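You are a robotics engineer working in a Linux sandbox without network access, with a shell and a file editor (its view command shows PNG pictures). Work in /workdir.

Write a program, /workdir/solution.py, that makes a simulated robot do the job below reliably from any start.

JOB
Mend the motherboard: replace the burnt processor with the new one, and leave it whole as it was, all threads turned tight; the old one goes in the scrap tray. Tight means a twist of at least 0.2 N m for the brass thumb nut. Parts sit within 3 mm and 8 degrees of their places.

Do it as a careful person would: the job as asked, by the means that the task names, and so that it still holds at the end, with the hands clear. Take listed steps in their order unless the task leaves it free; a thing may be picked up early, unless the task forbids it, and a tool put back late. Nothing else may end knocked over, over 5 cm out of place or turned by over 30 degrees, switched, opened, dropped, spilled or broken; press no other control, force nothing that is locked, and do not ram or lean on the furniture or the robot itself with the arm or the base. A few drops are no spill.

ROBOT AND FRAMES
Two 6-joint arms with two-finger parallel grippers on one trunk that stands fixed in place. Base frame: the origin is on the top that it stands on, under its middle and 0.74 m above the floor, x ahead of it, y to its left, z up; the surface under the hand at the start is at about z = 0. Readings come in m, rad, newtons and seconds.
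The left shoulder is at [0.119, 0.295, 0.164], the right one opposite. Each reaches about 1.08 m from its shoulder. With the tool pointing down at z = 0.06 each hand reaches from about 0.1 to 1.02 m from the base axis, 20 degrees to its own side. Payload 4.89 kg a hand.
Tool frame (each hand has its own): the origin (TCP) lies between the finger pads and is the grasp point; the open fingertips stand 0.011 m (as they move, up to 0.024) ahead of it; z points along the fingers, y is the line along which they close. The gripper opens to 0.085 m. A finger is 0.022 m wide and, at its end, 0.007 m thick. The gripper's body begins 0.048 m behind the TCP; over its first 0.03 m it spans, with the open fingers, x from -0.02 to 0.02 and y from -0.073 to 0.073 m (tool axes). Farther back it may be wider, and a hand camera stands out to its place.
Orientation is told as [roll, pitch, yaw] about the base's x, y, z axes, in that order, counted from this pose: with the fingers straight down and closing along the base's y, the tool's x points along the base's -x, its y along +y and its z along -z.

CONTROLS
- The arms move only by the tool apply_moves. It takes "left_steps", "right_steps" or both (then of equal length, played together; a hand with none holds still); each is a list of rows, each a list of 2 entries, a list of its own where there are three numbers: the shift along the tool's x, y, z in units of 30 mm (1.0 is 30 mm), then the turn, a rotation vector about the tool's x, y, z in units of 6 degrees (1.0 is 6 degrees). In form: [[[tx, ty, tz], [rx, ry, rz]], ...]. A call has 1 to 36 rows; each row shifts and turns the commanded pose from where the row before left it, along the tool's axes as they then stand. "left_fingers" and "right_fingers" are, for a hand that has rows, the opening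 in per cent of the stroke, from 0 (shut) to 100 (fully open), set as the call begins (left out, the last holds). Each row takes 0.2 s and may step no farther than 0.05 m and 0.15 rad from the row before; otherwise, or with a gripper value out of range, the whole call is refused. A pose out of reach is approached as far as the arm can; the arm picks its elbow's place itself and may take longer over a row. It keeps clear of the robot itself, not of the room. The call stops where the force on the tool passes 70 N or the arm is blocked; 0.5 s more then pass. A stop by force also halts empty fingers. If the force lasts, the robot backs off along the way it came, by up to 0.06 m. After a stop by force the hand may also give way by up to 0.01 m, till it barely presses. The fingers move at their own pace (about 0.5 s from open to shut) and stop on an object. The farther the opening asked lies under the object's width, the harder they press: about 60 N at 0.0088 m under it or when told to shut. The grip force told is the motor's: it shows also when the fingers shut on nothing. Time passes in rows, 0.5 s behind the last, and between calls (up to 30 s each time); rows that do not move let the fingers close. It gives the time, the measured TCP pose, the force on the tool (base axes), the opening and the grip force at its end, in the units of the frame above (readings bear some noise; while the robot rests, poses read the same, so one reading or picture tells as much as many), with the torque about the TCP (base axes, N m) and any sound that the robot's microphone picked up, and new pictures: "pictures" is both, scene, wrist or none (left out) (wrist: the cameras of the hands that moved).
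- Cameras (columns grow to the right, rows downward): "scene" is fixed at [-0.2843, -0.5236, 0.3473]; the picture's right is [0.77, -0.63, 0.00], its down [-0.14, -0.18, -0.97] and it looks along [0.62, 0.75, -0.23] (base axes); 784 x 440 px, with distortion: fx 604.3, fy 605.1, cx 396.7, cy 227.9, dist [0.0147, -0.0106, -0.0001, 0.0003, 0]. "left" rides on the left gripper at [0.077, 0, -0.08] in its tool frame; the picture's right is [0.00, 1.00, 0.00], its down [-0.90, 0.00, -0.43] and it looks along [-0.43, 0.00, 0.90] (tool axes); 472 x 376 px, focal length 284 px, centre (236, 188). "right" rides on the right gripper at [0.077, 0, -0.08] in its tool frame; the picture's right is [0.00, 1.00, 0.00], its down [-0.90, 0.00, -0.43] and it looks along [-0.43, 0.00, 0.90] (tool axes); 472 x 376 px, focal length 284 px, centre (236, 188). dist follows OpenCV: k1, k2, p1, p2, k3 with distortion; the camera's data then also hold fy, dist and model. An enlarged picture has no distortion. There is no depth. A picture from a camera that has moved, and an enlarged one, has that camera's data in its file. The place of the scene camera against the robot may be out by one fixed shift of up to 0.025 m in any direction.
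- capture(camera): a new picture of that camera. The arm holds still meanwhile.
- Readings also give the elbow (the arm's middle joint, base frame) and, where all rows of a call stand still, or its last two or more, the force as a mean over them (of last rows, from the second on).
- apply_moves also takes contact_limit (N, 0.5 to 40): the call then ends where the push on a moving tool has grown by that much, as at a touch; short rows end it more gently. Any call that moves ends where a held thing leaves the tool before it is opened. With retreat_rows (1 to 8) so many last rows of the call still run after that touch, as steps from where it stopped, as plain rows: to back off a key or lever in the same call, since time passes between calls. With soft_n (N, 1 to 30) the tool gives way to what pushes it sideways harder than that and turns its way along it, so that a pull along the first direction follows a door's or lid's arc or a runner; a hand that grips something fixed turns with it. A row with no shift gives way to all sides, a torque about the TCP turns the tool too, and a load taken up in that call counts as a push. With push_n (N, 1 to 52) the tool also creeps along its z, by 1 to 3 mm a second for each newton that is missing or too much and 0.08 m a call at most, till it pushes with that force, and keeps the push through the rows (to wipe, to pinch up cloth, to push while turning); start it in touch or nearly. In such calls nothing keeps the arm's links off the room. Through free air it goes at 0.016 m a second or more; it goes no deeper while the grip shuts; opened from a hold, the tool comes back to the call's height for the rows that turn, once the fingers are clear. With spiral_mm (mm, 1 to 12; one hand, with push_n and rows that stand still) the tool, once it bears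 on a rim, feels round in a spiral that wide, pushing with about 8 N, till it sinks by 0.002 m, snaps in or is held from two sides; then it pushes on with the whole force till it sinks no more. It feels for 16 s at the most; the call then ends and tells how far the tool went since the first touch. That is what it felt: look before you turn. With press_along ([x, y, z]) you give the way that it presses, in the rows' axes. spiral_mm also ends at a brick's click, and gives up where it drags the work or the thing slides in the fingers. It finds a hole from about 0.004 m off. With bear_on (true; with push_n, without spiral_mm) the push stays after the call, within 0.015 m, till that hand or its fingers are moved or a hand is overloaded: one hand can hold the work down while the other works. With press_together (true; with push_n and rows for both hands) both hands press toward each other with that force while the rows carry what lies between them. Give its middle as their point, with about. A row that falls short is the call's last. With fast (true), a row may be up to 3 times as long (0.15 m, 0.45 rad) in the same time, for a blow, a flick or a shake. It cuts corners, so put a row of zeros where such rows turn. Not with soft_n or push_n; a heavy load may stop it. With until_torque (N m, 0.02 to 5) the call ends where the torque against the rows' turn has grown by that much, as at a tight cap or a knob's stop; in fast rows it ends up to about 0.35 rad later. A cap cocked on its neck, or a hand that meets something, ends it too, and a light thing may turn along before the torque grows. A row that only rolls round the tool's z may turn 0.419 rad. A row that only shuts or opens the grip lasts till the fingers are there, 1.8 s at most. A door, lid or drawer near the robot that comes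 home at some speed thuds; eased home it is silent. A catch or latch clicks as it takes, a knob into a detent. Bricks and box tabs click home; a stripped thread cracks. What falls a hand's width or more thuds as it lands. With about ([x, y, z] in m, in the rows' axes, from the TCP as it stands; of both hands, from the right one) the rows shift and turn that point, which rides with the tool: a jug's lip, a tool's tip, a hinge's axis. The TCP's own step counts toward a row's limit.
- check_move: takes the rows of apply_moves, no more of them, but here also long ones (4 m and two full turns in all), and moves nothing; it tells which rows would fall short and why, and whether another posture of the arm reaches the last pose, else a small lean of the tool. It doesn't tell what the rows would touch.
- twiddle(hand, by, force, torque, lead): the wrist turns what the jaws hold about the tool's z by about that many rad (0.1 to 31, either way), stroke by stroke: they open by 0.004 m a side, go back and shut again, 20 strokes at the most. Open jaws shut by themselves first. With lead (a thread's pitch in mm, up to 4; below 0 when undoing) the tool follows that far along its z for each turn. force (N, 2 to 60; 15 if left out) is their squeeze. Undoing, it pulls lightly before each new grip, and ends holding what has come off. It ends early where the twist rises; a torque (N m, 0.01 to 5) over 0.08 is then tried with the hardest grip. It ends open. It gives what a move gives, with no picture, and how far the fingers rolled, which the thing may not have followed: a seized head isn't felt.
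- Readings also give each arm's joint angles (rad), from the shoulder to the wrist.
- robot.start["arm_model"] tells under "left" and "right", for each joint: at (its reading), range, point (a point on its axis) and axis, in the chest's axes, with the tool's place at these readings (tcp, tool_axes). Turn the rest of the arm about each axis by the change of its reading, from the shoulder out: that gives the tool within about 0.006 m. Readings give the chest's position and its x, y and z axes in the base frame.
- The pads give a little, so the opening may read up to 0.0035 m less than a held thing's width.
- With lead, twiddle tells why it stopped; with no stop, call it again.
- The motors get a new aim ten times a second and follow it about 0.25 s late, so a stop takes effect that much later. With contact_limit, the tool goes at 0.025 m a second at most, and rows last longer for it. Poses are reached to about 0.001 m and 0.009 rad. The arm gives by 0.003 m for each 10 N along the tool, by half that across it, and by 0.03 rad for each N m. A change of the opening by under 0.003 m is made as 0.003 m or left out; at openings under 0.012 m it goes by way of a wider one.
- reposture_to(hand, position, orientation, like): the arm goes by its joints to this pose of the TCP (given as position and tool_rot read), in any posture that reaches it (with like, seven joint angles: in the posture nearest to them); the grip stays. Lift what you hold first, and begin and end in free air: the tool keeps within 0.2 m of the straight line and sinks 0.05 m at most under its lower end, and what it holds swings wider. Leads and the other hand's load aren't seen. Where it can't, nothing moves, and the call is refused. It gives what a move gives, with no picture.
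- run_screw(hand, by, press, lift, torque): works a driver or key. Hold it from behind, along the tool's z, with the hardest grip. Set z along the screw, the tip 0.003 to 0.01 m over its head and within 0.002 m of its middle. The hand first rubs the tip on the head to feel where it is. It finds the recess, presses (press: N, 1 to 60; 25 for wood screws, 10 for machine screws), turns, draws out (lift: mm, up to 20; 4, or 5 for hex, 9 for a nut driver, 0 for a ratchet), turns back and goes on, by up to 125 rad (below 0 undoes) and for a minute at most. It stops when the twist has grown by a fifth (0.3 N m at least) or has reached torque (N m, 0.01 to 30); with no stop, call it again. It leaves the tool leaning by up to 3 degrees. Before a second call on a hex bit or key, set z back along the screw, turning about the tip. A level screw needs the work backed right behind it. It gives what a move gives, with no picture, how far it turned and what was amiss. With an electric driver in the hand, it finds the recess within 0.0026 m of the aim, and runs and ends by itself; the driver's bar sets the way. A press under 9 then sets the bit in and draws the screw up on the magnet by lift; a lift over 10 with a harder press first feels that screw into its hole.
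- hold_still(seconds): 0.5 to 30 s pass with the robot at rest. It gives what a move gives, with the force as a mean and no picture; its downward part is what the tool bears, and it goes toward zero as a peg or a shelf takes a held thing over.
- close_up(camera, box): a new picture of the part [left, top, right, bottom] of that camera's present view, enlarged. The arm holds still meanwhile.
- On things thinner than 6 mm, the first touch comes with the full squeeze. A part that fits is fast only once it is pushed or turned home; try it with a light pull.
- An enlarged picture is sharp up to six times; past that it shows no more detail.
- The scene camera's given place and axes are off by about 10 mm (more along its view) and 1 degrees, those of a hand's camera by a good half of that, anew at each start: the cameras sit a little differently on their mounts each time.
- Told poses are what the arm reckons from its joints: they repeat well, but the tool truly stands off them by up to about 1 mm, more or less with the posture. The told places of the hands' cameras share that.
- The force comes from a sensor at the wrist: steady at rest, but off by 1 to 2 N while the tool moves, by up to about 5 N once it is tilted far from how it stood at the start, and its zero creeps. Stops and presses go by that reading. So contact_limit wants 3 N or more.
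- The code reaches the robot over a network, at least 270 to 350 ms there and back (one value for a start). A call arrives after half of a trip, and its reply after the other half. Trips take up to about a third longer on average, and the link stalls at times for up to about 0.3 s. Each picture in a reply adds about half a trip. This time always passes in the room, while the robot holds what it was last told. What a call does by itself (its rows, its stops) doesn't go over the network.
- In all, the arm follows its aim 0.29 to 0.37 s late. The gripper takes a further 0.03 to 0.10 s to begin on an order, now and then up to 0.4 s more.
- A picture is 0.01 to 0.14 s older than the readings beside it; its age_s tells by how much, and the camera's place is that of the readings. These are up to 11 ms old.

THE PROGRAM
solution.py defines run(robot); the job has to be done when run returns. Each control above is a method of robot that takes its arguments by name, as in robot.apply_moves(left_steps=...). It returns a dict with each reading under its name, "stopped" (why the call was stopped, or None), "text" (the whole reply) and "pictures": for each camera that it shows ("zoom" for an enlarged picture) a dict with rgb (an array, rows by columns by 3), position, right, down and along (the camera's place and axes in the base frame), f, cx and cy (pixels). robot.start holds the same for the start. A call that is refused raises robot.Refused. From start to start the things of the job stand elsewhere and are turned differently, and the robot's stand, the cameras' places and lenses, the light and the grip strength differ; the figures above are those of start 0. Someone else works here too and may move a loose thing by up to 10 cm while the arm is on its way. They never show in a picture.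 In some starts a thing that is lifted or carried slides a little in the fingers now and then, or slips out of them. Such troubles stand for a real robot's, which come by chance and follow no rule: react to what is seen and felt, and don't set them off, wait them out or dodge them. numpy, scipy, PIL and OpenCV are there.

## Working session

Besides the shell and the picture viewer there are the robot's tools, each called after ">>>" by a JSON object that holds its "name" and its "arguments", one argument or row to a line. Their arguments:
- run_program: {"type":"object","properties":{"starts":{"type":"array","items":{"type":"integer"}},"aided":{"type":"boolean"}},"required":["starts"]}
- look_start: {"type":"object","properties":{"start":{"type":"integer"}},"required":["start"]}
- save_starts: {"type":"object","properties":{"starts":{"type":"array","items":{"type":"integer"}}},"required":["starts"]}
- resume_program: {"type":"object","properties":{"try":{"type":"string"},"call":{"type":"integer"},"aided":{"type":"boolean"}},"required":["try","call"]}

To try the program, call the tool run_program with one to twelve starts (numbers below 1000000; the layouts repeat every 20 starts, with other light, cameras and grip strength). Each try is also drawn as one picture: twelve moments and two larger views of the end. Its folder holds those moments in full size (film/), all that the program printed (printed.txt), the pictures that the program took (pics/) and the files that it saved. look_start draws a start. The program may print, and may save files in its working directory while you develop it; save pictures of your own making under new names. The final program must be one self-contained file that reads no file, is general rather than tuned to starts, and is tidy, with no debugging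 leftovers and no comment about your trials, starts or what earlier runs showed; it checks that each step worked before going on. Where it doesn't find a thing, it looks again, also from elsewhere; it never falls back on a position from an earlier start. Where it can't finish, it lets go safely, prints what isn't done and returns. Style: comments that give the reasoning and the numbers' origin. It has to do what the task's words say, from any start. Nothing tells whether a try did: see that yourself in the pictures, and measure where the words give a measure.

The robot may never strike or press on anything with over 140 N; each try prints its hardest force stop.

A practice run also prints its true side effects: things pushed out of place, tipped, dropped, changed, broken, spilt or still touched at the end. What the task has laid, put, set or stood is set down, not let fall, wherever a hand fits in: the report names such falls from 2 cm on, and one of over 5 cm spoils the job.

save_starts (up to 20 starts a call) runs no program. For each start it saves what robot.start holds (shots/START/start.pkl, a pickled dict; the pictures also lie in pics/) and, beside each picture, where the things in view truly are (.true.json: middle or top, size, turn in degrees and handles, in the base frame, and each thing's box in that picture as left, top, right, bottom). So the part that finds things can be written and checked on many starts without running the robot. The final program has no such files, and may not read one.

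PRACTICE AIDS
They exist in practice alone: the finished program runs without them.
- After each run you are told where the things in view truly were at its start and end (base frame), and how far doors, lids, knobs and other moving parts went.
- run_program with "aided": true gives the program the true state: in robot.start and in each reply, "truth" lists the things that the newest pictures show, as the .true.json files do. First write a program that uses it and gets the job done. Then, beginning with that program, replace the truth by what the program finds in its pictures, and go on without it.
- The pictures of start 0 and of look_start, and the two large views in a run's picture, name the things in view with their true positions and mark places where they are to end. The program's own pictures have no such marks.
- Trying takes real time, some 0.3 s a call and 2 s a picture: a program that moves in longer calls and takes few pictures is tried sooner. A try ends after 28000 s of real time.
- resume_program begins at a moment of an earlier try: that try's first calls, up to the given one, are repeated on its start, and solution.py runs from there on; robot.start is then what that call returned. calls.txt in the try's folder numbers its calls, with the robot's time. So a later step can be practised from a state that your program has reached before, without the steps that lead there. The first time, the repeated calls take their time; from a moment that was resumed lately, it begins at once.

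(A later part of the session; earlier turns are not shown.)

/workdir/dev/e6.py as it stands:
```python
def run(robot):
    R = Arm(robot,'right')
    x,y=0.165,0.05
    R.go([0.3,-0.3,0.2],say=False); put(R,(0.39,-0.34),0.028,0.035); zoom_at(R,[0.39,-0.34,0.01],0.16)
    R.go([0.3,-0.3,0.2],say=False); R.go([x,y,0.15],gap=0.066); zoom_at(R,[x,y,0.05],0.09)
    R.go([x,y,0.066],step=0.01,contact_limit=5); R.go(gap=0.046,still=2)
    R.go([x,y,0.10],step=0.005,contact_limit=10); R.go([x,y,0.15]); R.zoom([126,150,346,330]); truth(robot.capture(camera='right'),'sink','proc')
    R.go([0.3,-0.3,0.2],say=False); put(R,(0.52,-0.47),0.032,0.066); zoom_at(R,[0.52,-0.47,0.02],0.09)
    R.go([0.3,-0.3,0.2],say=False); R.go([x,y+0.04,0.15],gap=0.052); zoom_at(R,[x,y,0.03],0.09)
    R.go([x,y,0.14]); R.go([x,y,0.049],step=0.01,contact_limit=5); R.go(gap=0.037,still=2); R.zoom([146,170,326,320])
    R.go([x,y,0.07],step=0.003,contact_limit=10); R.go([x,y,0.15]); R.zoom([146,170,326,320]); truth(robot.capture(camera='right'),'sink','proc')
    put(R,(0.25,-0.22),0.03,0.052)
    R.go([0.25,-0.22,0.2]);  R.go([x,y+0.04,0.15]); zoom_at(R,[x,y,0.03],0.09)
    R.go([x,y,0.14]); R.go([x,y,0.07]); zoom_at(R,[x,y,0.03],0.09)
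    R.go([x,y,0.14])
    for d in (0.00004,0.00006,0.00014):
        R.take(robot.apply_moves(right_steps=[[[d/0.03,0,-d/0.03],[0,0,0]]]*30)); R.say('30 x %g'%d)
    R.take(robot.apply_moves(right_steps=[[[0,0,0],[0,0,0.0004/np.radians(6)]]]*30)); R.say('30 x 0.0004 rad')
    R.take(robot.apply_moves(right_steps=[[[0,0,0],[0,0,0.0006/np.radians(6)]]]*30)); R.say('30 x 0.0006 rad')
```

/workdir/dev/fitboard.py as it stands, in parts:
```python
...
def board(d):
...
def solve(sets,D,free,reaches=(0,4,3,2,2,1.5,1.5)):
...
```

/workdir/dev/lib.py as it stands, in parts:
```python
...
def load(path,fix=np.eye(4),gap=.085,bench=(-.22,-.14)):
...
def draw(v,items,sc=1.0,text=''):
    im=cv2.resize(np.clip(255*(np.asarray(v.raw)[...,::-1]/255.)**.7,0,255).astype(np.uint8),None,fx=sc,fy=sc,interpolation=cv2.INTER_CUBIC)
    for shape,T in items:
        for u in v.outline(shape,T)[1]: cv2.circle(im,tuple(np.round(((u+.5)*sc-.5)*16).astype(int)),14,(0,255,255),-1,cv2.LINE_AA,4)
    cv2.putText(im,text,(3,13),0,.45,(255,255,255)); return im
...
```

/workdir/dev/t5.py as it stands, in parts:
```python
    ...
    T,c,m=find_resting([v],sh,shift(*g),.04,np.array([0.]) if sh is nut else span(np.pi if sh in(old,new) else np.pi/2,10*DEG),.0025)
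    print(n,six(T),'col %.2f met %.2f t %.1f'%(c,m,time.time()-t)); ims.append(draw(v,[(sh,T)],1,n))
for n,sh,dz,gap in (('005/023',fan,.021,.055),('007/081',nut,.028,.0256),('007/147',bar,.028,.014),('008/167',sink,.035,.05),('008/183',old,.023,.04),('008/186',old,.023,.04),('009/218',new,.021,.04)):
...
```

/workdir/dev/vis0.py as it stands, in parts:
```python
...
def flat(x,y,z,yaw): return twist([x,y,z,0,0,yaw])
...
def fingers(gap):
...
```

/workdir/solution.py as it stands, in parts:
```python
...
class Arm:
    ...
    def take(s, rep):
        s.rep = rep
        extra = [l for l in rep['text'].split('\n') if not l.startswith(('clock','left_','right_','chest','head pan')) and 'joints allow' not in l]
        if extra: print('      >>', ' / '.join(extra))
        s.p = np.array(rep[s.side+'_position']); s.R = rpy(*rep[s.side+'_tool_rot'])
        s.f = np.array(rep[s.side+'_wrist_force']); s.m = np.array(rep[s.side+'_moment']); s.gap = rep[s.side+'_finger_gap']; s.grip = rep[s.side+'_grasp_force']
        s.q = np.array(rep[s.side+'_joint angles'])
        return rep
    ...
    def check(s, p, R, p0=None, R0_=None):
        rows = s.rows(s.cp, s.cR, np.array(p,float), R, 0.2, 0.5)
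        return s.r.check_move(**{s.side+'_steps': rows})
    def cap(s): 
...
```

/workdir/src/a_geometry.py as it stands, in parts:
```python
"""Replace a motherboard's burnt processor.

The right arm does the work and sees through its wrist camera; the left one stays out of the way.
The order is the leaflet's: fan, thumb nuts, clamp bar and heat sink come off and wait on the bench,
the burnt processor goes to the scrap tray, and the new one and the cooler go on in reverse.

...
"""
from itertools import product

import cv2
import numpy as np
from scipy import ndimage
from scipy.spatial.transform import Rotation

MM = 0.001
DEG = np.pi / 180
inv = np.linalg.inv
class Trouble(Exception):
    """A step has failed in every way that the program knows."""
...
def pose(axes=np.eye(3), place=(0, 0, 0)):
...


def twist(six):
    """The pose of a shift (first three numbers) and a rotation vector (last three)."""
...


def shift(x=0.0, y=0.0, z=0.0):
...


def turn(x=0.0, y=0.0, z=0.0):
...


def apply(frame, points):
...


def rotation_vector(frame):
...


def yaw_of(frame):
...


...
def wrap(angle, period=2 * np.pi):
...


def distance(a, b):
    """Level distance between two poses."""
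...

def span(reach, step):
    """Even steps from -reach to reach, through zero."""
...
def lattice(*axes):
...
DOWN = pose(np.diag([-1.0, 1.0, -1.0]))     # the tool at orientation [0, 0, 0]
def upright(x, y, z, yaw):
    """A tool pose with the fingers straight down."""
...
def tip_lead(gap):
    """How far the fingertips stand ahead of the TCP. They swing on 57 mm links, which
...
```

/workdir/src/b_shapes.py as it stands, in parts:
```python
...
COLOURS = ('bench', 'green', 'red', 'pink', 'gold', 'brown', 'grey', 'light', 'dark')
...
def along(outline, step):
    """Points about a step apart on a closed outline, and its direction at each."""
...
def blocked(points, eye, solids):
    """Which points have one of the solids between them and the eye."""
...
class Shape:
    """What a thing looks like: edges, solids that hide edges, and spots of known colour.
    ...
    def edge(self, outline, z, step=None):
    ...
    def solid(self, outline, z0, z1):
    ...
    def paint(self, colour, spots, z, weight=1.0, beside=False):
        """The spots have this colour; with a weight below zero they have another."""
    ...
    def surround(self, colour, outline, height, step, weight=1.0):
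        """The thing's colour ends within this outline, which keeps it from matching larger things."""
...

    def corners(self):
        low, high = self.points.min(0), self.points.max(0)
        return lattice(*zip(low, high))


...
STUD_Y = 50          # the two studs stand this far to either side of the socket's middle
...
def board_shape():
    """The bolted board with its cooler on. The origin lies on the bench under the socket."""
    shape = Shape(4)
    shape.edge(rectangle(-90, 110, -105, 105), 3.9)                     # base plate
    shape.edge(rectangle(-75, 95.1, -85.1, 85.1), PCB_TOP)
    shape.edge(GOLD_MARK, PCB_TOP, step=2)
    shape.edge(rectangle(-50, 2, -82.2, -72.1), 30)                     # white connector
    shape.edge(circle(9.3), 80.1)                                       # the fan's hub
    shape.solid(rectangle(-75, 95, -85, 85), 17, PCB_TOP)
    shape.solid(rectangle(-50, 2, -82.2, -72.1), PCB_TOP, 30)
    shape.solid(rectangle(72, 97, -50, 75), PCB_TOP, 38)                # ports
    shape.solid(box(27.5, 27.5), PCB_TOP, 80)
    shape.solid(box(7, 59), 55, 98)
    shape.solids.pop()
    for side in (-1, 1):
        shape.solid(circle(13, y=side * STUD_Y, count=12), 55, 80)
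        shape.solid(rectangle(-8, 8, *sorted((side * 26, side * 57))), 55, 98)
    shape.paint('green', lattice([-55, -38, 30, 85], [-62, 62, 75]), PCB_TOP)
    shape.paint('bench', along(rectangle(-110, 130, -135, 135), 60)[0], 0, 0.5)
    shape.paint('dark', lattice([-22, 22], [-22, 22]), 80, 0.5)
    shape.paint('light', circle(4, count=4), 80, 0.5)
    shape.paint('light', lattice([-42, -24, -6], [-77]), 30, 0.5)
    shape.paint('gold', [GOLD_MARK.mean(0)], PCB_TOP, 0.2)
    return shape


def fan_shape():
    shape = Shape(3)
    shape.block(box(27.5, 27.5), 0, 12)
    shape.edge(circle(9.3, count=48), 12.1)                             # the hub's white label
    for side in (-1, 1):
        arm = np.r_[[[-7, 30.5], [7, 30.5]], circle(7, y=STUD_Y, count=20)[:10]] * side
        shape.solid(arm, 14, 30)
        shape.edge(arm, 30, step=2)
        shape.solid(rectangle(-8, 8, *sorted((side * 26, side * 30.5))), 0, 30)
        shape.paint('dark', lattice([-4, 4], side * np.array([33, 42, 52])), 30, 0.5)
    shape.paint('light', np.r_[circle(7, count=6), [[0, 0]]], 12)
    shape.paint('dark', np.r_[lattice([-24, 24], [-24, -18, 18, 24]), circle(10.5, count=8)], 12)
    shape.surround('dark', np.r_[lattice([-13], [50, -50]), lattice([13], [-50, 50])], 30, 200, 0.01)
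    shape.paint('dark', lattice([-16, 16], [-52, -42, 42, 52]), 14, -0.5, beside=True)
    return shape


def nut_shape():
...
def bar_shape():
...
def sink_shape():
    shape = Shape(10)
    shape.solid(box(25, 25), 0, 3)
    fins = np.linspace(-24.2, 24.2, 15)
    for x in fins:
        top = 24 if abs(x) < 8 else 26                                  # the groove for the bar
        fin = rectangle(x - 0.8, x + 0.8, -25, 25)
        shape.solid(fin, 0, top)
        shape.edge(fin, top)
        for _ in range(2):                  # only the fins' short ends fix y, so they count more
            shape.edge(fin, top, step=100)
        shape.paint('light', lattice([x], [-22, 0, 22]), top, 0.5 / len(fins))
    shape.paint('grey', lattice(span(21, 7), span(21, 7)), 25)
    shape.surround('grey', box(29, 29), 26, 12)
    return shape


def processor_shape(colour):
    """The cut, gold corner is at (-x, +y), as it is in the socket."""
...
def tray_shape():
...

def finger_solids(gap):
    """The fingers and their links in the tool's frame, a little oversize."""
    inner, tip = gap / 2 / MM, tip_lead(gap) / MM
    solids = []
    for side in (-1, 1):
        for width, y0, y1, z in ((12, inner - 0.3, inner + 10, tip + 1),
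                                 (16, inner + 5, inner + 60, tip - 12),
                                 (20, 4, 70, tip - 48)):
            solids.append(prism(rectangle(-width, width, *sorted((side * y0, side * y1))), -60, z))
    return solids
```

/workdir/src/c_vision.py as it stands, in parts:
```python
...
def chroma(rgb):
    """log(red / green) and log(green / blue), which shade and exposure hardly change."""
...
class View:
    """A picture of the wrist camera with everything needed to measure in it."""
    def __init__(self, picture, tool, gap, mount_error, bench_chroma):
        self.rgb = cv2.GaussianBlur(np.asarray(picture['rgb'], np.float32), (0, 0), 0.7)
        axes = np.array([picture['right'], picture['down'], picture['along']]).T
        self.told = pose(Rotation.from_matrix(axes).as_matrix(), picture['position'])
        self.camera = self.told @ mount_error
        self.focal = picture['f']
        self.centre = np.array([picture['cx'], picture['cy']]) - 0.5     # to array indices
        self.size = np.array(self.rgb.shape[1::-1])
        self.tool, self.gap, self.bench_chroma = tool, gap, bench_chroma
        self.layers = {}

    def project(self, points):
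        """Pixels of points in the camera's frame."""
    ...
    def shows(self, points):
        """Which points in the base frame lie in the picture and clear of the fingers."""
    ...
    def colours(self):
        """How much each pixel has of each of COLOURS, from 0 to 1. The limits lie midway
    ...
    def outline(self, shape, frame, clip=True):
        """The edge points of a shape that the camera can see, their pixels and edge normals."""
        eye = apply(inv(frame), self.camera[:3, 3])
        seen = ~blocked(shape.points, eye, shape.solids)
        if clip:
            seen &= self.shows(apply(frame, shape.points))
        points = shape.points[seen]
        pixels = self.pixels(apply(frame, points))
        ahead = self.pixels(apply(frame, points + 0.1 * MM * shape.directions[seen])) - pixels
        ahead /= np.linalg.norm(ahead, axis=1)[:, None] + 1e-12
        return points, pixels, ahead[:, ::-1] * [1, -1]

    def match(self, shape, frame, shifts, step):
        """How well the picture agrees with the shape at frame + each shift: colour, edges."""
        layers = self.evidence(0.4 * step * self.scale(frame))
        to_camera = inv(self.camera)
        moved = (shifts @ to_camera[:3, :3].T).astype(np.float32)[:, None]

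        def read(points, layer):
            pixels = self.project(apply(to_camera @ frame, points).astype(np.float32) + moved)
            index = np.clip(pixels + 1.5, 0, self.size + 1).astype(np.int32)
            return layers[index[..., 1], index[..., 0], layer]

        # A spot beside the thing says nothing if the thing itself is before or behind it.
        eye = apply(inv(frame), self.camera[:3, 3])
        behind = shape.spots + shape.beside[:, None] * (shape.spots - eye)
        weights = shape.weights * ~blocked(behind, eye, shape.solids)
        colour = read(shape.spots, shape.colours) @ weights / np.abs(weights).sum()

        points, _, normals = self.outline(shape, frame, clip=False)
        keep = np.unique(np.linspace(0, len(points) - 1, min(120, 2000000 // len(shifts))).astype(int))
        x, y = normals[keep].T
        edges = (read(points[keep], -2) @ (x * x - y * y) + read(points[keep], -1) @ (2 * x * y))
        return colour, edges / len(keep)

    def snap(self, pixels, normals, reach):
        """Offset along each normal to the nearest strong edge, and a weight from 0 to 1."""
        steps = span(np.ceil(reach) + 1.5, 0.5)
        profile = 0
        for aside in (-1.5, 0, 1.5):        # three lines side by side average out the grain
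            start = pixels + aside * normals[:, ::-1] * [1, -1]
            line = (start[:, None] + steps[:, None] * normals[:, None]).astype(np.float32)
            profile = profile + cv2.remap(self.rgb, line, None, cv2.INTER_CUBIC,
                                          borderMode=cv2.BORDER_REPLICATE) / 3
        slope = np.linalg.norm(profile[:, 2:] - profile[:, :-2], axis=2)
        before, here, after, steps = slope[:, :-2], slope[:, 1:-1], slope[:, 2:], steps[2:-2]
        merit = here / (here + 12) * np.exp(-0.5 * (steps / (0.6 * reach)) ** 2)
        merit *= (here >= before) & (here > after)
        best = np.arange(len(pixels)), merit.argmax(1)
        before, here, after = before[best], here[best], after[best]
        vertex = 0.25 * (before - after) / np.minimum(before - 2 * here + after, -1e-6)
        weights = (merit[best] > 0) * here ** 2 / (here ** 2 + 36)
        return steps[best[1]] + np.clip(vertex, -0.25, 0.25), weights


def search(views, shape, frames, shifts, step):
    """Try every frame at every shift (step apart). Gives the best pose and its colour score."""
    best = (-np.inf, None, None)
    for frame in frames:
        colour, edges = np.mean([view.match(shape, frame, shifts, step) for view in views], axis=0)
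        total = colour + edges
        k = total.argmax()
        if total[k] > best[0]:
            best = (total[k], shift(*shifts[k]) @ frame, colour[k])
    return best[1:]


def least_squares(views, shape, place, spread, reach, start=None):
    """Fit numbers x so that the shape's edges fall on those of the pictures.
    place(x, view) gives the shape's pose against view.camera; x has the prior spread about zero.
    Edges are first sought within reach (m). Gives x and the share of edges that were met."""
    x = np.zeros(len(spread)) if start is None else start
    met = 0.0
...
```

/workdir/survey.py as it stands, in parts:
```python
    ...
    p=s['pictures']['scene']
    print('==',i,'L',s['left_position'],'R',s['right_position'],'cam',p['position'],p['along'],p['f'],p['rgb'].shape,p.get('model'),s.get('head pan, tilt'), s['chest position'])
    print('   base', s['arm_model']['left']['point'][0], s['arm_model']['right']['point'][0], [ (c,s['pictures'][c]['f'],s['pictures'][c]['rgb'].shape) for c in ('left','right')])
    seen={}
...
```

```bash
cd /workdir; python3 - <<'E'
s=open('src/c_vision.py').read()
a=s.index("        points, _, normals = self.outline(shape, frame, clip=False)"); b=s.index("    def snap(")
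s=s[:a]+'''        seen, _, normals = self.outline(shape, frame, clip=False)
        worth = np.cumsum(shape.worth[seen])
        keep = np.searchsorted(worth, (np.arange(samples) + 0.5) / samples * worth[-1])
        points, (x, y) = shape.points[seen][keep], normals[keep].T
        edges = read(points, -2) @ (x * x - y * y) + read(points, -1) @ (2 * x * y)
        return colour, edges / samples

'''+s[b:]
s=s.replace('''        moved = (shifts @ to_camera[:3, :3].T).astype(np.float32)[:, None]
''','''        moved = (shifts @ to_camera[:3, :3].T).astype(np.float32)[:, None]
        samples = 120 if len(shifts) < 5000 else 40
''')
s=s.replace('''"""The edge points of a shape that the camera can see, their pixels and edge normals."""''','''"""Which edge points of a shape the camera can see, their pixels and edge normals."""''')
s=s.replace("return points, pixels, ahead[:, ::-1] * [1, -1]","return seen, pixels, ahead[:, ::-1] * [1, -1]")
s=s[:s.index("def search(")]+'''Fit = namedtuple('Fit', 'frame colour met')     # met: the share of the edges that are there


def merit(fit):
    return fit.met + 0.5 * fit.colour


def search(views, shape, guess, axes, reach, swing, step, count=1):
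    """Try the shape on a grid of poses round the guess: shifted within reach along the axes and
    turned within swing about them. Gives the count best poses that are not each other's
    neighbours, each with its colour score."""
    shifts = lattice(*(span(r, step) for r in reach)) @ axes.T
    pivot = pose(axes, apply(guess, shape.middle))
    pitch = 1.5 * step / shape.radius           # moves the shape's rim by little more than a step
    found = []
    for angles in lattice(*(span(s, min(s, pitch)) if s else [0] for s in swing)):
        frame = pivot @ turn(*angles) @ inv(pivot) @ guess
        colour, edges = np.mean([view.match(shape, frame, shifts, step) for view in views], axis=0)
        total = colour + edges
        for _ in range(count):
            k = total.argmax()
            found.append((total[k], shift(*shifts[k]) @ frame, colour[k]))
            total[np.linalg.norm(shifts - shifts[k], axis=1) < 2.5 * step] = -np.inf
    best, corners = [], shape.corners()
    for _, frame, colour in sorted(found, key=lambda item: -item[0]):
        if len(best) < count and all(np.abs(apply(frame, corners) - apply(other, corners)).max()
                                     > 2.5 * step for other, _ in best):
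            best.append((frame, colour))
    return best


def refine(views, shape, guess, axes, spread):
    """Pull the shape's edges onto those of the pictures (Gauss-Newton, outliers weighed down).
    spread says how far it may be expected to shift along the axes and to turn about them."""
    pivot = pose(axes, apply(guess, shape.middle))
    rest = inv(pivot) @ guess
    x, met = np.zeros(6), 0.0
    for reach in np.array([1.5, 1.2, 1.0, 0.8, 0.6, 0.5, 0.4, 0.4]) * MM:
        frame = pivot @ twist(x) @ rest
        normal, right, hits, worth = np.diag(1 / spread ** 2), -x / spread ** 2, 0.0, 0.0
        for view in views:
            seen, pixels, normals = view.outline(shape, frame)
            if seen.sum() < 8:
                continue
            scale = view.scale(frame)
            within = max(1.5, reach * scale)
            offsets, weights = view.snap(pixels, normals, within)
            error = 0.3 + 0.1 * MM * scale          # of an edge in the picture and in the model
            weights *= shape.worth[seen]
            hits += weights @ (1 / (1 + (offsets / (2.5 * error)) ** 4))
            worth += shape.worth[seen].sum()
            # Neighbouring points err alike, so a whole shape counts as 40 independent ones.
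            weights *= 40 / error ** 2 / (1 + (offsets / (0.35 * within)) ** 2)
            slopes = np.array([
                ((view.pixels(apply(pivot @ twist(x + nudge) @ rest, shape.points[seen])) - pixels)
                 * normals).sum(1) / 1e-6 for nudge in 1e-6 * np.eye(6)])
            normal += (slopes * weights) @ slopes.T
            right += (slopes * weights) @ offsets
        x = x + np.linalg.solve(normal, right)
        met = hits / max(worth, 0.2 * len(views))   # a scrap of the shape is no proof
    frame = pivot @ twist(x) @ rest
    colour = np.mean([view.match(shape, frame, np.zeros((1, 3)), 0)[0] for view in views])
    return Fit(frame, colour, met)


def find(views, shape, guess, reach, swing, step, spread, axes=np.eye(3), count=4):
    """Search from coarse to fine, refine the best few and give the best of them."""
    fits = []
    for frame, _ in search(views, shape, guess, axes, reach, swing, step, count):
        fine = step
        while fine > 0.8 * MM:
            near, turned = np.minimum(reach, 1.4 * fine), np.minimum(swing, 1.5 * fine / shape.radius)
            fine /= 3
            frame = search(views, shape, frame, axes, near, turned, fine)[0][0]
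        fits.append(refine(views, shape, frame, axes, spread))
    return max(fits, key=merit)


def as_seen(view, shape, frame):
    """The shape with its edges moved to where this picture has them, its pose being known.
    Fitted to a later picture from the same side, it is free of the model's small errors."""
    seen, pixels, normals = view.outline(shape, frame)
    offsets, weights = view.snap(pixels, normals, max(1.5, 0.7 * MM * view.scale(frame)))
    to_camera = inv(view.camera) @ frame
    points = apply(to_camera, shape.points[seen])
    points[:, :2] += normals * (offsets * (weights > 0.5) * points[:, 2] / view.focal)[:, None]
    learnt = copy(shape)
    learnt.moved = np.zeros_like(shape.points)
    learnt.moved[seen] = apply(inv(to_camera), points) - shape.points[seen]
    learnt.points = shape.points + learnt.moved
    return learnt


# How free a thing is: lying on a level top, held (in the tool's axes, y between the pads), or
# anyhow. Three shifts, then three turns.
RESTING = np.array([5 * MM, 5 * MM, 0.2 * MM, 0.15 * DEG, 0.15 * DEG, 5 * DEG])
HELD = np.array([5 * MM, 0.5 * MM, 5 * MM, 0.4 * DEG, 5 * DEG, 1 * DEG])
LOOSE = np.array([5 * MM, 5 * MM, 5 * MM, 5 * DEG, 5 * DEG, 5 * DEG])


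'''
s=s.replace("seen = ~blocked(shape.points, eye, shape.solids)","seen = ~blocked(shape.points - shape.moved, eye, shape.solids)")
open('src/c_vision.py','w').write(s)
s=open('src/a_geometry.py').read()
s=s.replace("from itertools import product\n","from collections import namedtuple\nfrom copy import copy\nfrom itertools import product\n").replace("from scipy import ndimage\n","from scipy import ndimage, optimize\n")
open('src/a_geometry.py','w').write(s)
s=open('src/b_shapes.py').read()
s=s.replace(" / 1.0","").replace("    shape.solid(box(7, 59), 55, 98)\n    shape.solids.pop()\n","")
s=s.replace("    return shape\n","    return shape.finished()\n")
s=s.replace('''    def corners(self):
        low, high = self.points.min(0), self.points.max(0)
        return lattice(*zip(low, high))
''','''    def upright_edge(self, x, y, z0, z1):
        heights = np.linspace(z0, z1, 5)[1:-1]
        self.points = np.r_[self.points, lattice([x], [y], heights) * MM]
        self.directions = np.r_[self.directions, [[0, 0, 1]] * len(heights)]

    def finished(self):
        """Edges along x, y and z each fix other things, so the rarer kind counts for more."""
        kind = np.abs(self.directions).argmax(1)
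        self.worth = np.bincount(kind)[kind] ** -0.7
        self.worth /= self.worth.sum()
        self.low, self.high = self.points.min(0), self.points.max(0)
        self.low[2] = 0
        self.middle = (self.low + self.high) / 2
        self.radius = np.linalg.norm(self.points - self.middle, axis=1).max()
        self.moved = np.zeros_like(self.points)
        return self

    def corners(self, margin=0.0):
        return lattice(*zip(self.low - [margin, margin, 0], self.high + [margin, margin, 0]))
''')
s=s.replace('''        for _ in range(2):                  # only the fins' short ends fix y, so they count more
            shape.edge(fin, top, step=100)
''','''        for corner in fin[[0, 2]]:
            shape.upright_edge(*corner, 3, top)
''').replace("    shape.solid(box(25, 25), 0, 3)\n","    shape.solid(box(25, 25), 0, 3)\n    shape.edge(box(25, 25), 0, step=4)\n")
s=s.replace("(20, 4, 70, tip - 48)","(20, max(0.8 * inner, 7), 70, tip - 51)")
s=s.replace("    shape.surround('dark', np.r_[lattice([-13], [50, -50]), lattice([13], [-50, 50])], 30, 200, 0.01)\n","")
s=s.replace('''def finger_solids''','''def pad_shape():
    """The pink pad on which the new processor waits."""
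    shape = Shape(5)
    shape.solid(box(35, 35), 0, 3)
    shape.solid(box(20, 20), 3, 22)
    shape.edge(box(35, 35), 3)
    shape.paint('pink', along(box(30, 30), 12)[0], 3)
    shape.surround('pink', box(42, 42), 3, 16)
    return shape.finished()


def finger_solids''')
open('src/b_shapes.py','w').write(s)
E
cat > src/d_hand.py <<'E'
# ---------------------------------------------------------------------------- the hand

class Dropped(Exception):
    """What the hand held has left it."""


STILL = [[0, 0, 0], [0, 0, 0]]
ROW_SHIFT, ROW_TURN, ROW_ROLL = 0.045, 0.14, 0.41    # just under what a row may do
WRIST_RANGE = 2.9                                    # of the last joint's 3.05 rad either way


class Hand:
    """One arm. Moves are planned from the measured pose, so errors do not add up."""

    def __init__(self, robot, side):
        self.robot, self.side = robot, side
        model = robot.start['arm_model'][side]
        shoulder = np.array(model['point'][0])
        self.base = (shoulder + robot.start['chest position'])[:2]
        self.wrist_offset = (np.array(model['point'][-1]) - shoulder) @ model['axis'][1]
        self.asked = None       # the opening last asked for
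        self.load = None        # the part that is held
        self.read(robot.start)

    def read(self, reply):
        def reading(name):
            return np.array(reply[f'{self.side}_{name}'])

        self.reply = reply
        axes = Rotation.from_euler('xyz', reading('tool_rot')).as_matrix()
        self.tool = pose(axes, reading('position')) @ DOWN
        self.force, self.moment = reading('wrist_force'), reading('moment')
        self.gap, self.wrist = float(reading('finger_gap')), reading('joint angles')[-1]
        # Without a thing between them, the fingers reach the opening that was asked for.
        if self.load and self.gap < self.asked + 1.2 * MM:
            self.load = None
            raise Dropped

    def wrist_at(self, goal):
        """The last joint's angle at a pose: it takes up what the first joint turns."""
        def heading(tool):
            x, y = apply(tool, [0, 0, -0.25])[:2] - self.base     # the wrist is 0.25 m up the tool
            aside = np.clip(self.wrist_offset / np.hypot(x, y), -1, 1)
            return np.arctan2(y, x) - np.arcsin(aside) - yaw_of(tool @ DOWN)

        return wrap(self.wrist + heading(goal) - heading(self.tool))

    def through(self, places, shares, goal, step=ROW_SHIFT):
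        """Row poses from here through the places, turned by those shares of the way to the goal's
        orientation. The turn goes the way round that keeps the wrist within its range."""
        start = self.tool
        spin = wrap(yaw_of(goal @ DOWN) - yaw_of(start @ DOWN))
        spin -= 2 * np.pi * round((self.wrist_at(goal) - self.wrist + spin) / (2 * np.pi))
        lean = rotation_vector(turn(z=-spin) @ goal @ inv(start))
        angle = abs(spin) + np.linalg.norm(lean)
        path, last = [], np.r_[start[:3, 3], 0]
        for station in np.c_[places, shares]:
            leg = station - last
            count = int(np.ceil(max(np.linalg.norm(leg[:3]) / step, leg[3] * angle / ROW_TURN) - 1e-6))
            for *place, share in np.linspace(last, station, count + 1)[1:]:
                turned = turn(z=share * spin) @ turn(*share * lean) @ start
                path.append(pose(turned[:3, :3], place))
            last = station
        return path or [goal]

    def line(self, goal, step=ROW_SHIFT):
        return self.through([goal[:3, 3]], [1], goal, step)

    def rows(self, path):
        rows, at = [], self.tool
        for goal in path:
            step = inv(at) @ goal
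            moved, turned = np.round(step[:3, 3], 4), rotation_vector(step)    # the robot rounds so
            rows.append([(moved / 0.03).tolist(), (turned / (6 * DEG)).tolist()])
            at = at @ twist(np.r_[moved, turned])
        return rows

    def play(self, rows, gap=None, **options):
        if gap is not None:
            self.asked = gap
            options[f'{self.side}_fingers'] = float(np.clip(100 * gap / 0.085, 0, 100))
        self.read(self.robot.apply_moves(**{f'{self.side}_steps': rows}, **options))
        return not self.reply['stopped']

    def follow(self, path, gap=None, **options):
        """True if the tool got to the path's end. A row that falls short reports no stop."""
        for first in range(0, len(path), 35):
            part = path[first:first + 35]
            if not self.play(self.rows(part) + [STILL], gap, **options):
                return False
            if np.linalg.norm(self.tool[:3, 3] - part[-1][:3, 3]) > 12 * MM:
                return False
        return True

    def move(self, goal, step=ROW_SHIFT, **options):
        return self.follow(self.line(goal, step), **options)

    def rise(self, height, **options):
        """Straight up to that height of the TCP, unless it is higher already."""
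        return self.move(shift(z=max(height - self.tool[2, 3], 0)) @ self.tool, **options)

    def settle(self, goal):
        """Take out what friction in the joints has left of a move."""
        for _ in range(3):
            error = inv(self.tool) @ goal
            if (np.linalg.norm(error[:3, 3]) < 0.3 * MM
                    and np.linalg.norm(rotation_vector(error)) < 0.25 * DEG):
                return
            self.move(goal)

    def set_gap(self, gap):
        self.play([STILL], gap)

    def release(self, gap):
        self.load = None
        self.set_gap(gap)

    def roll(self, angle, sink=0.0, **options):
        """Turn about the fingers' direction (clockwise from above), sinking evenly meanwhile."""
        count = max(1, int(np.ceil(abs(angle) / ROW_ROLL)))
        depths = np.diff(np.round(np.linspace(0, sink, count + 1), 4))
        return self.play([[[0, 0, float(depth / 0.03)], [0, 0, float(angle / count / (6 * DEG))]]
                          for depth in depths], **options)

    def can_reach(self, *goals):
        """Whether the arm can go to the goals in turn (the first from straight above)."""
        if abs(self.wrist_at(goals[0])) > WRIST_RANGE:
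            return False
        height = max(self.tool[2, 3], goals[0][2, 3])
        places = [[*self.tool[:2, 3], height], [*goals[0][:2, 3], height], goals[0][:3, 3]]
        path = self.through(places, [0, 1, 1], goals[0], step=0.3)
        path = path[::-3][::-1] + list(goals[1:])       # the check takes longer rows
        text = self.robot.check_move(**{f'{self.side}_steps': self.rows(path)})['text']
        return 'every row is in reach' in text


class Eye:
    """The hand's camera."""

    def __init__(self, robot, hand):
        self.robot, self.hand = robot, hand
        self.mount_error = np.eye(4)
        self.bench_chroma = None
        self.whole = self.view(robot.start['pictures'][hand.side])
        self.mount = inv(hand.tool) @ self.whole.told

    def view(self, picture):
        return View(picture, self.hand.tool, self.hand.gap, self.mount_error, self.bench_chroma)

    def wide(self):
        reply = self.robot.capture(camera=self.hand.side)
        self.hand.read(reply)
        return self.view(reply['pictures'][self.hand.side])

    def close(self, shape, frame, margin):
        """An enlarged picture of a shape and so much of its surroundings."""
        camera = self.hand.tool @ self.mount @ self.mount_error
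        size = self.whole.size
        pixels = self.whole.project(apply(inv(camera) @ frame, shape.corners(margin)))
        low, high = np.clip(pixels.min(0), 0, size), np.clip(pixels.max(0), 0, size)
        extent = size * max(((high - low) / size).max(), 1 / 5)
        corner = np.clip((low + high - extent) / 2, 0, size - extent)
        reply = self.robot.close_up(camera=self.hand.side,
                                    box=[int(v) for v in np.r_[corner, corner + extent]])
        self.hand.read(reply)
        return self.view(reply['pictures']['zoom'])


class Bench:
    """A map of the bench in 1 cm cells: where it is bare, and how far tall things are."""
    CELL = 0.01

    def __init__(self):
        self.axes = np.arange(-0.15, 0.9, self.CELL), np.arange(-1.0, 1.0, self.CELL)
        self.form = tuple(map(len, self.axes))
        self.cells = lattice(*self.axes, [0])
        self.bare = np.zeros(len(self.cells), bool)
        self.clearance = None

    def add(self, view):
        seen = view.shows(self.cells)
        column, row = np.round(view.pixels(self.cells[seen])).astype(int).T
        self.bare[seen] |= view.colours()[row, column, COLOURS.index('bench')] > 0.5

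    def under(self, shape, frame, margin=0.0):
        points = apply(inv(frame), self.cells + [0, 0, frame[2, 3]])[:, :2]
        return ((points > shape.low[:2] - margin) & (points < shape.high[:2] + margin)).all(1)

    def distance_from(self, mask):
        return ndimage.distance_transform_edt(~mask.reshape(self.form), sampling=self.CELL).ravel()

    def finish(self, low_things):
        """What is neither bare nor one of these things counts as tall: the leaflet, the robot's
        own parts, and all that was not seen."""
        tall = ~self.bare
        for thing in low_things:
            tall &= ~self.under(thing.shape, thing.frame, 0.025)
        self.clearance = self.distance_from(
            ndimage.binary_opening(tall.reshape(self.form), np.ones((3, 3))))

    def room(self, places):
        """The distance from each place to the nearest tall thing."""
        index = np.round((np.asarray(places)[..., :2] - self.cells[0, :2]) / self.CELL).astype(int)
        index = np.clip(index, 0, np.array(self.form) - 1)
        return self.clearance.reshape(self.form)[index[..., 0], index[..., 1]]


E
cat > src/e_job.py <<'E'
# ---------------------------------------------------------------------------- the job

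class Thing:
    """Something on the bench, and where it is believed to be."""

    def __init__(self, name, shape, period):
        self.name, self.shape = name, shape
        self.period = period        # the turn after which it looks the same; 0 if it is round
        self.frame = None


class Part(Thing):
    """A thing that is carried. It is gripped across its x."""

    def __init__(self, name, shape, period, width, tips, opening, seat_y, seat_z, entry):
        super().__init__(name, shape, period)
        self.width = width * MM
        self.tips = tips * MM           # height of the fingertips over its foot
        self.opening = opening * MM     # of the fingers going down round it
        self.in_board = shift(0, seat_y * MM, seat_z * MM)
        self.entry = entry * MM         # this far over its seat it is clear of studs or guides
        self.seat = None
        self.grip = None                # its pose in the tool's frame
        self.gripped_shape = None


STUD_TOP = 94
PITCH = 1 * MM              # of the studs' thread
THREAD = 6.2 * MM           # a nut comes free this far over its seat
TIGHT = 0.3                 # N m; the job asks for 0.2, and the sensor is good to 0.03
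LIGHT_GRIP, HARD_GRIP = 5 * MM, 10 * MM     # asked under the width: about 35 N and 60 N
OVER_COOLER, OVER_BENCH, OVER_LEAFLET = 0.11, 0.05, 0.3     # heights that clear them
ROOM = 0.13                 # the camera stands out 0.1 m from the TCP
INNER_REACH = 0.26          # an upright tool gets no nearer than 0.24 m to the arm's axis
SURVEY = ((0.42, -0.52), (0.3, -0.22), (0.28, 0.0))
FURTHER_SURVEY = ((0.3, 0.15), (0.5, -0.2), (0.2, -0.1), (0.35, -0.7))


class Job:
    def __init__(self, robot):
        self.robot = robot
        self.hand, self.idle_hand = Hand(robot, 'right'), Hand(robot, 'left')
        self.eye = Eye(robot, self.hand)
        self.bench = Bench()
        half, full = np.pi, 2 * np.pi
        self.board = Thing('board', board_shape(), full)
        self.tray = Thing('scrap tray', tray_shape(), half)
        self.pad = Thing('pad', pad_shape(), half / 2)
        # name, shape, period, width, fingertip height, opening, seat y and z, entry height
        self.fan = Part('fan', fan_shape(), half, 55, 3, 72, 0, 68, 13)
        self.nuts = [Part(f'{name} thumb nut', nut_shape(), 0, 25.6, 4, 38, y, 65, 29)
                     for name, y in (('first', -STUD_Y), ('second', STUD_Y))]
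        self.bar = Part('clamp bar', bar_shape(), half, 14, 4.5, 30, 0, 55, 39)
        self.sink = Part('heat sink', sink_shape(), half, 50, 12, 66, 0, 31.4, 10)
        self.old = Part('burnt processor', processor_shape('brown'), full, 40, 0.8, 52, 0, 26, 8)
        self.new = Part('new processor', processor_shape('grey'), full, 40, 0.3, 52, 0, 26, 8)
        self.parts = [self.fan, *self.nuts, self.bar, self.sink, self.old, self.new]

    def steps(self):
        """The job as (what it achieves, function, arguments)."""
        cooler = [self.fan, *self.nuts, self.bar, self.sink]
        steps = [('the board, tray and new processor found', self.survey)]
        steps += [(f'the {part.name} taken off', self.take_off, part) for part in cooler]
        steps += [('the burnt processor laid in the scrap tray', self.scrap)]
        steps += [(f'the {part.name} put on', self.put_on, part)
                  for part in (self.new, self.sink, self.bar)]
        steps += [(f'the {nut.name} screwed on', self.screw_on, nut) for nut in self.nuts]
        steps += [('the thumb nuts turned tight', self.tighten)]
        steps += [('the fan pushed on', self.put_on, self.fan)]
        return steps

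    # ------------------------------------------------------------------------ finding things

    def survey(self):
        """Map the bench from over the leaflet's top, then calibrate the camera on the board."""
        self.idle_hand.rise(0.42)
        self.idle_hand.move(upright(0.45, 0.2, 0.5, 0))    # high and ahead: clear of the work
        self.hand.rise(0.4)
        views, things = [], (self.board, self.tray, self.pad)
        for k, place in enumerate(SURVEY + FURTHER_SURVEY):
            self.hand.move(upright(*place, 0.4, 90 * DEG), gap=0.085)
            views.append(self.eye.wide())
            if k + 1 >= len(SURVEY):
                self.learn_bench_colour(views)
                if all([self.spot(thing, views) for thing in things]):
                    break
        else:
            missing = [thing.name for thing in things if thing.frame is None]
            raise Trouble('cannot see the ' + ' or the '.join(missing))
        views += self.calibrate()
        for view in views:
            view.camera = view.told @ self.eye.mount_error
            self.bench.add(view)
        for thing in (self.tray, self.pad):
            self.spot(thing, views)
        self.bench.finish(things)
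        for part in self.parts:
            part.seat = part.frame = self.board.frame @ part.in_board
        self.new.frame = self.pad.frame @ shift(z=16 * MM)      # on the pad's pedestal

    def learn_bench_colour(self, views):
        """The bench is what most of the survey pictures show."""
        if self.eye.bench_chroma is None:
            samples = np.concatenate([chroma(view.rgb[:250:4, ::4]).reshape(-1, 2) for view in views])
            mode = np.median(samples, axis=0)
            for _ in range(5):
                mode = samples[np.linalg.norm(samples - mode, axis=1) < 0.12].mean(0)
            self.eye.bench_chroma = mode
            for view in views:
                view.bench_chroma = mode

    def glimpses(self, thing, view, height, count):
        """Rough poses at which a wide view may show the thing, with their colour scores."""
        eye = view.camera[:3, 3]
        middle = eye + view.camera[:3, 2] * (height - eye[2]) / view.camera[2, 2]
        reach = 0.7 * eye[2]
        step = max(thing.shape.radius / 12, 4 * MM)
        return search([view], thing.shape, shift(*middle), np.eye(3), (reach, reach, 0),
                      (0, 0, thing.period / 2), step, count)

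    def spot(self, thing, views):
        """Find a large thing in the survey views. The camera's place may be 2 cm out yet."""
        guesses = [(thing.frame, 1)] * len(views)
        if thing.frame is None:
            guesses = [self.glimpses(thing, view, 0, 1)[0] for view in views]
        fits = [find([view], thing.shape, frame, (0.02, 0.02, 0), (0, 0, 10 * DEG), 4 * MM,
                     RESTING, count=1) for view, (frame, colour) in zip(views, guesses) if colour > 0.4]
        fits = [fit for fit in fits if fit.colour > 0.55]
        if fits:
            thing.frame = max(fits, key=merit).frame
        return thing.frame is not None

    def calibrate(self):
        """Find the board and the error of the camera's told place together. Views from four
        sides separate the two, shifted views fix the yaw, near and leaning ones the rest."""
        shape, rough = self.board.shape, self.board.frame
        self.hand.move(upright(rough[0, 3], rough[1, 3], 0.4, 90 * DEG))
        views, sightings = [], []
        for yaw, aside, height, lean in ((90, 0, 0.25, 0), (180, 0.05, 0.19, 0), (180, -0.05, 0.19, 0),
                                         (90, 0, 0.2, 25), (90, 0, 0.125, 0), (0, 0.05, 0.19, 0),
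                                         (0, -0.05, 0.19, 0), (-90, 0, 0.2, 0), (-90, 0, 0.125, 0)):
            goal = rough @ upright(0, aside, height, yaw * DEG) @ turn(y=lean * DEG)
            if not self.hand.can_reach(goal):
                continue
            self.hand.move(goal)
            view = self.eye.wide()
            views.append(view)
            fit = find([view], shape, rough, (0.03, 0.03, 0.021), (0, 0, 4 * DEG), 3 * MM, LOOSE, count=2)
            if fit.met > 0.55:
                seen, pixels, _ = view.outline(shape, fit.frame)
                sightings.append((view, shape.points[seen][::3], pixels[::3]))
        if len(sightings) < 4:
            raise Trouble('cannot make out the board')
        # The mount is good to about 8 mm and 0.6 degrees; the board lies level on the bench.
        spread = np.array([8 * MM] * 3 + [0.6 * DEG] * 3
                          + [0.03, 0.03, 1 * MM, 0.1 * DEG, 0.1 * DEG, 5 * DEG])
        level = shift(*rough[:2, 3]) @ turn(z=yaw_of(rough))

        def misfit(x):
            x = x * spread
            errors = [(view.project(apply(inv(view.told @ twist(x[:6])) @ level @ twist(x[6:]), points))
                       - pixels).ravel() / 1.5 for view, points, pixels in sightings]
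            return np.r_[np.concatenate(errors), x / spread]

        x = optimize.least_squares(misfit, np.zeros(12), loss='soft_l1').x * spread
        self.eye.mount_error = twist(x[:6])
        self.board.frame = level @ twist(x[6:] * [1, 1, 1, 0, 0, 1])
        return views

    def sight(self, thing, guess):
        """Look closely from above whether the thing lies about there, and note its pose."""
        hover = self.hover_over(thing, guess)
        if hover is None or not self.travel(hover, None if self.hand.load else 0.085):
            return False
        view = self.eye.close(thing.shape, guess, 15 * MM)
        fit = find([view], thing.shape, guess, (0.02, 0.02, 0), (0, 0, thing.period / 2),
                   thing.shape.radius / 16 + 0.5 * MM, RESTING)
        if fit.met < 0.55 or fit.colour < 0.45:
            return False
        thing.frame = fit.frame
        return True

    def locate(self, thing):
        """Make sure of a thing's pose, searching farther and farther if it is not where it was."""
        if self.sight(thing, thing.frame):
            return
        print(f'The {thing.name} is not where it was; looking for it.')
        tried = []
        for lookout in self.lookouts(thing.frame):
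            if not self.hand.can_reach(lookout) or not self.travel(lookout):
                continue
            view = self.eye.wide()
            heights = {0, 16 * MM} if thing is self.new else {0}
            guesses = [guess for height in heights for guess in self.glimpses(thing, view, height, 3)]
            for frame, colour in sorted(guesses, key=lambda guess: -guess[1]):
                if (colour > 0.5 and self.bench.room(frame[:2, 3]) > 0.04
                        and not any(np.abs(frame - other)[:3, 3].max() < 0.01 for other in tried)
                        and not self.is_twin(thing, frame)):
                    tried.append(frame)
                    if self.sight(thing, frame):
                        thing.frame = thing.frame
                        return
        raise Trouble(f'cannot find the {thing.name}')

    def is_twin(self, thing, frame):
        """Whether this is the place of the other nut."""
        return thing in self.nuts and any(
            distance(nut.frame, frame) < 0.02 for nut in self.nuts if nut is not thing)

    def lookouts(self, near):
        """Poses for wide views of the bench, the nearest first."""
        places = lattice(np.arange(0.1, 0.7, 0.05), np.arange(-0.8, 0.5, 0.05))
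        usable = (self.bench.room(places) > ROOM - 0.02) & self.within_reach(places)
        chosen = []
        for place in sorted(places[usable], key=lambda place: np.linalg.norm(place - near[:2, 3])):
            if all(np.linalg.norm(place - other) > 0.14 for other in chosen):
                chosen.append(place)
        for yaw in (90, 0):
            for place in chosen:
                yield upright(*place, 0.25, yaw * DEG)

    # ------------------------------------------------------------------------ getting about

    def within_reach(self, places):
        reach = np.linalg.norm(places[..., :2] - self.hand.base, axis=-1)
        return (reach > INNER_REACH + 0.02) & (reach < 0.75)

    def route(self, a, b):
        """The shortest way with one bend that is no tighter than it must be, as points 4 cm apart,
        and by how much it falls short of room even so."""
        bends = np.r_[[(a + b) / 2], self.bench.cells[::7, :2]]
        shares = np.linspace(0, 1, 16)[:, None, None]
        ways = np.r_[a + shares * (bends - a), bends + shares * (b - bends)]
        room, reach = self.bench.room(ways), np.linalg.norm(ways - self.hand.base, axis=2)
        lack = np.maximum(min(ROOM, room[0, 0], room[-1, 0]) - room.min(0), 0)
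        cramp = np.maximum(min(INNER_REACH, reach[0, 0], reach[-1, 0]) - reach.min(0), 0)
        length = np.linalg.norm(bends - a, axis=1) + np.linalg.norm(bends - b, axis=1)
        best = np.argmin(length + 10 * np.maximum(lack - self.bench.CELL, 0) + 30 * cramp)
        legs = [np.linspace(p, q, int(np.linalg.norm(q - p) / 0.04) + 2)[1:]
                for p, q in ((a, bends[best]), (bends[best], b))]
        return np.r_[[a], legs[0], legs[1]], lack[best]

    def hang(self):
        """How far the fingertips or the load reach down from the TCP."""
        part, tool = self.hand.load, self.hand.tool
        if part is None:
            return tip_lead(0)
        return max(tip_lead(0), tool[2, 3] - apply(tool @ part.grip, part.shape.corners())[:, 2].min())

    def safe_height(self, places):
        """The lowest TCP height for moving sideways."""
        near_cooler = np.linalg.norm(places - self.board.frame[:2, 3], axis=-1) < 0.14
        return np.where(near_cooler, OVER_COOLER, OVER_BENCH) + self.hang()

    def travel(self, goal, gap=None):
        """Go to a pose round tall things and over low ones."""
        start = self.hand.tool[:3, 3]
        way, lack = self.route(start[:2], goal[:2, 3])
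        heights = self.safe_height(way) if lack < 0.04 else np.full(len(way), OVER_LEAFLET + self.hang())
        heights[[0, -1]] = np.maximum(heights[[0, -1]], [start[2], goal[2, 3]])
        gone = np.r_[0, np.cumsum(np.linalg.norm(np.diff(way, axis=0), axis=1))]
        heights = (heights - np.abs(gone - gone[:, None])).max(1)       # ramps of 45 degrees
        shares = gone / gone[-1] if gone[-1] > MM else np.linspace(0, 1, len(way))
        if gap is not None and start[2] < heights[0] - MM:
            self.hand.rise(heights[0])                  # open the fingers only in free air
        places = np.r_[np.c_[way, heights], [goal[:3, 3]]]
        return self.hand.follow(self.hand.through(places, np.r_[shares, 1], goal), gap)

    def raised(self, tool):
        """The pose over this one from which its surroundings are in good view."""
        return shift(z=max(0.07, self.safe_height(tool[:2, 3]) - tool[2, 3])) @ tool

    def grasps(self, part, frame):
        """Tool poses that grip a part lying at frame, the best first. Close to the arm's own
        base the tool has to lean; that is about the closing line, so the pads stay flat."""
        if part.period:
            yaws = (90, -90)
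        else:
            frame, yaws = shift(*frame[:3, 3]), (90, 0, 180, -90, 45, 135, -45, -135)
        for lean, yaw in product((0, -15, 15, -24, 24), yaws):
            tips = part.tips + 11 * MM * np.sin(abs(lean) * DEG) * (frame[2, 3] < 10 * MM)
            yield (frame @ upright(0, 0, tips, yaw * DEG) @ turn(y=lean * DEG)
                   @ shift(z=-tip_lead(part.width)))

    def grasp_for(self, part, frame):
        return next((tool for tool in self.grasps(part, frame)
                     if self.hand.can_reach(self.raised(tool), tool)), None)

    def hover_over(self, thing, frame):
        """A pose to look at a thing from; for a part it lies straight over the grasp."""
        if isinstance(thing, Part):
            grasp = self.grasp_for(thing, frame)
            if grasp is not None:
                return self.raised(grasp)
        outward = frame[:2, 3] - self.hand.base
        reach = np.linalg.norm(outward)
        place = self.hand.base + outward * max(1, (INNER_REACH + 0.01) / reach)
        hovers = (upright(*place, 0.15, yaw * DEG) for yaw in (90, 0, 180, -90))
        return next((hover for hover in hovers if self.hand.can_reach(hover)), None)

    # ------------------------------------------------------------------------ holding things

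    def close_on(self, part, squeeze):
        """Shut the fingers. True if they stop at the part's width."""
        self.hand.set_gap(part.width - squeeze)
        return -3.2 * MM < self.hand.gap - part.width < 2 * MM

    def note_grip(self, part, height):
        """Measure a part that has just been gripped and still rests at a known height."""
        hand = self.hand
        guess = shift(z=height - part.frame[2, 3]) @ part.frame
        view = self.eye.close(part.shape, guess, 8 * MM)
        fit = find([view], part.shape, guess, (4 * MM, 4 * MM, 0), (0, 0, 3 * DEG * bool(part.period)),
                   1 * MM, RESTING)
        if fit.met < 0.45:
            return False
        part.grip = inv(hand.tool) @ fit.frame
        part.gripped_shape = as_seen(view, part.shape, fit.frame)
        hand.load = part
        return True

    def pick(self, part):
        """Find a part, grip it and lift it clear."""
        hand = self.hand
        for _ in range(5):
            self.locate(part)
            grasp = self.grasp_for(part, part.frame)
            if grasp is None:
                raise Trouble(f'cannot reach the {part.name}')
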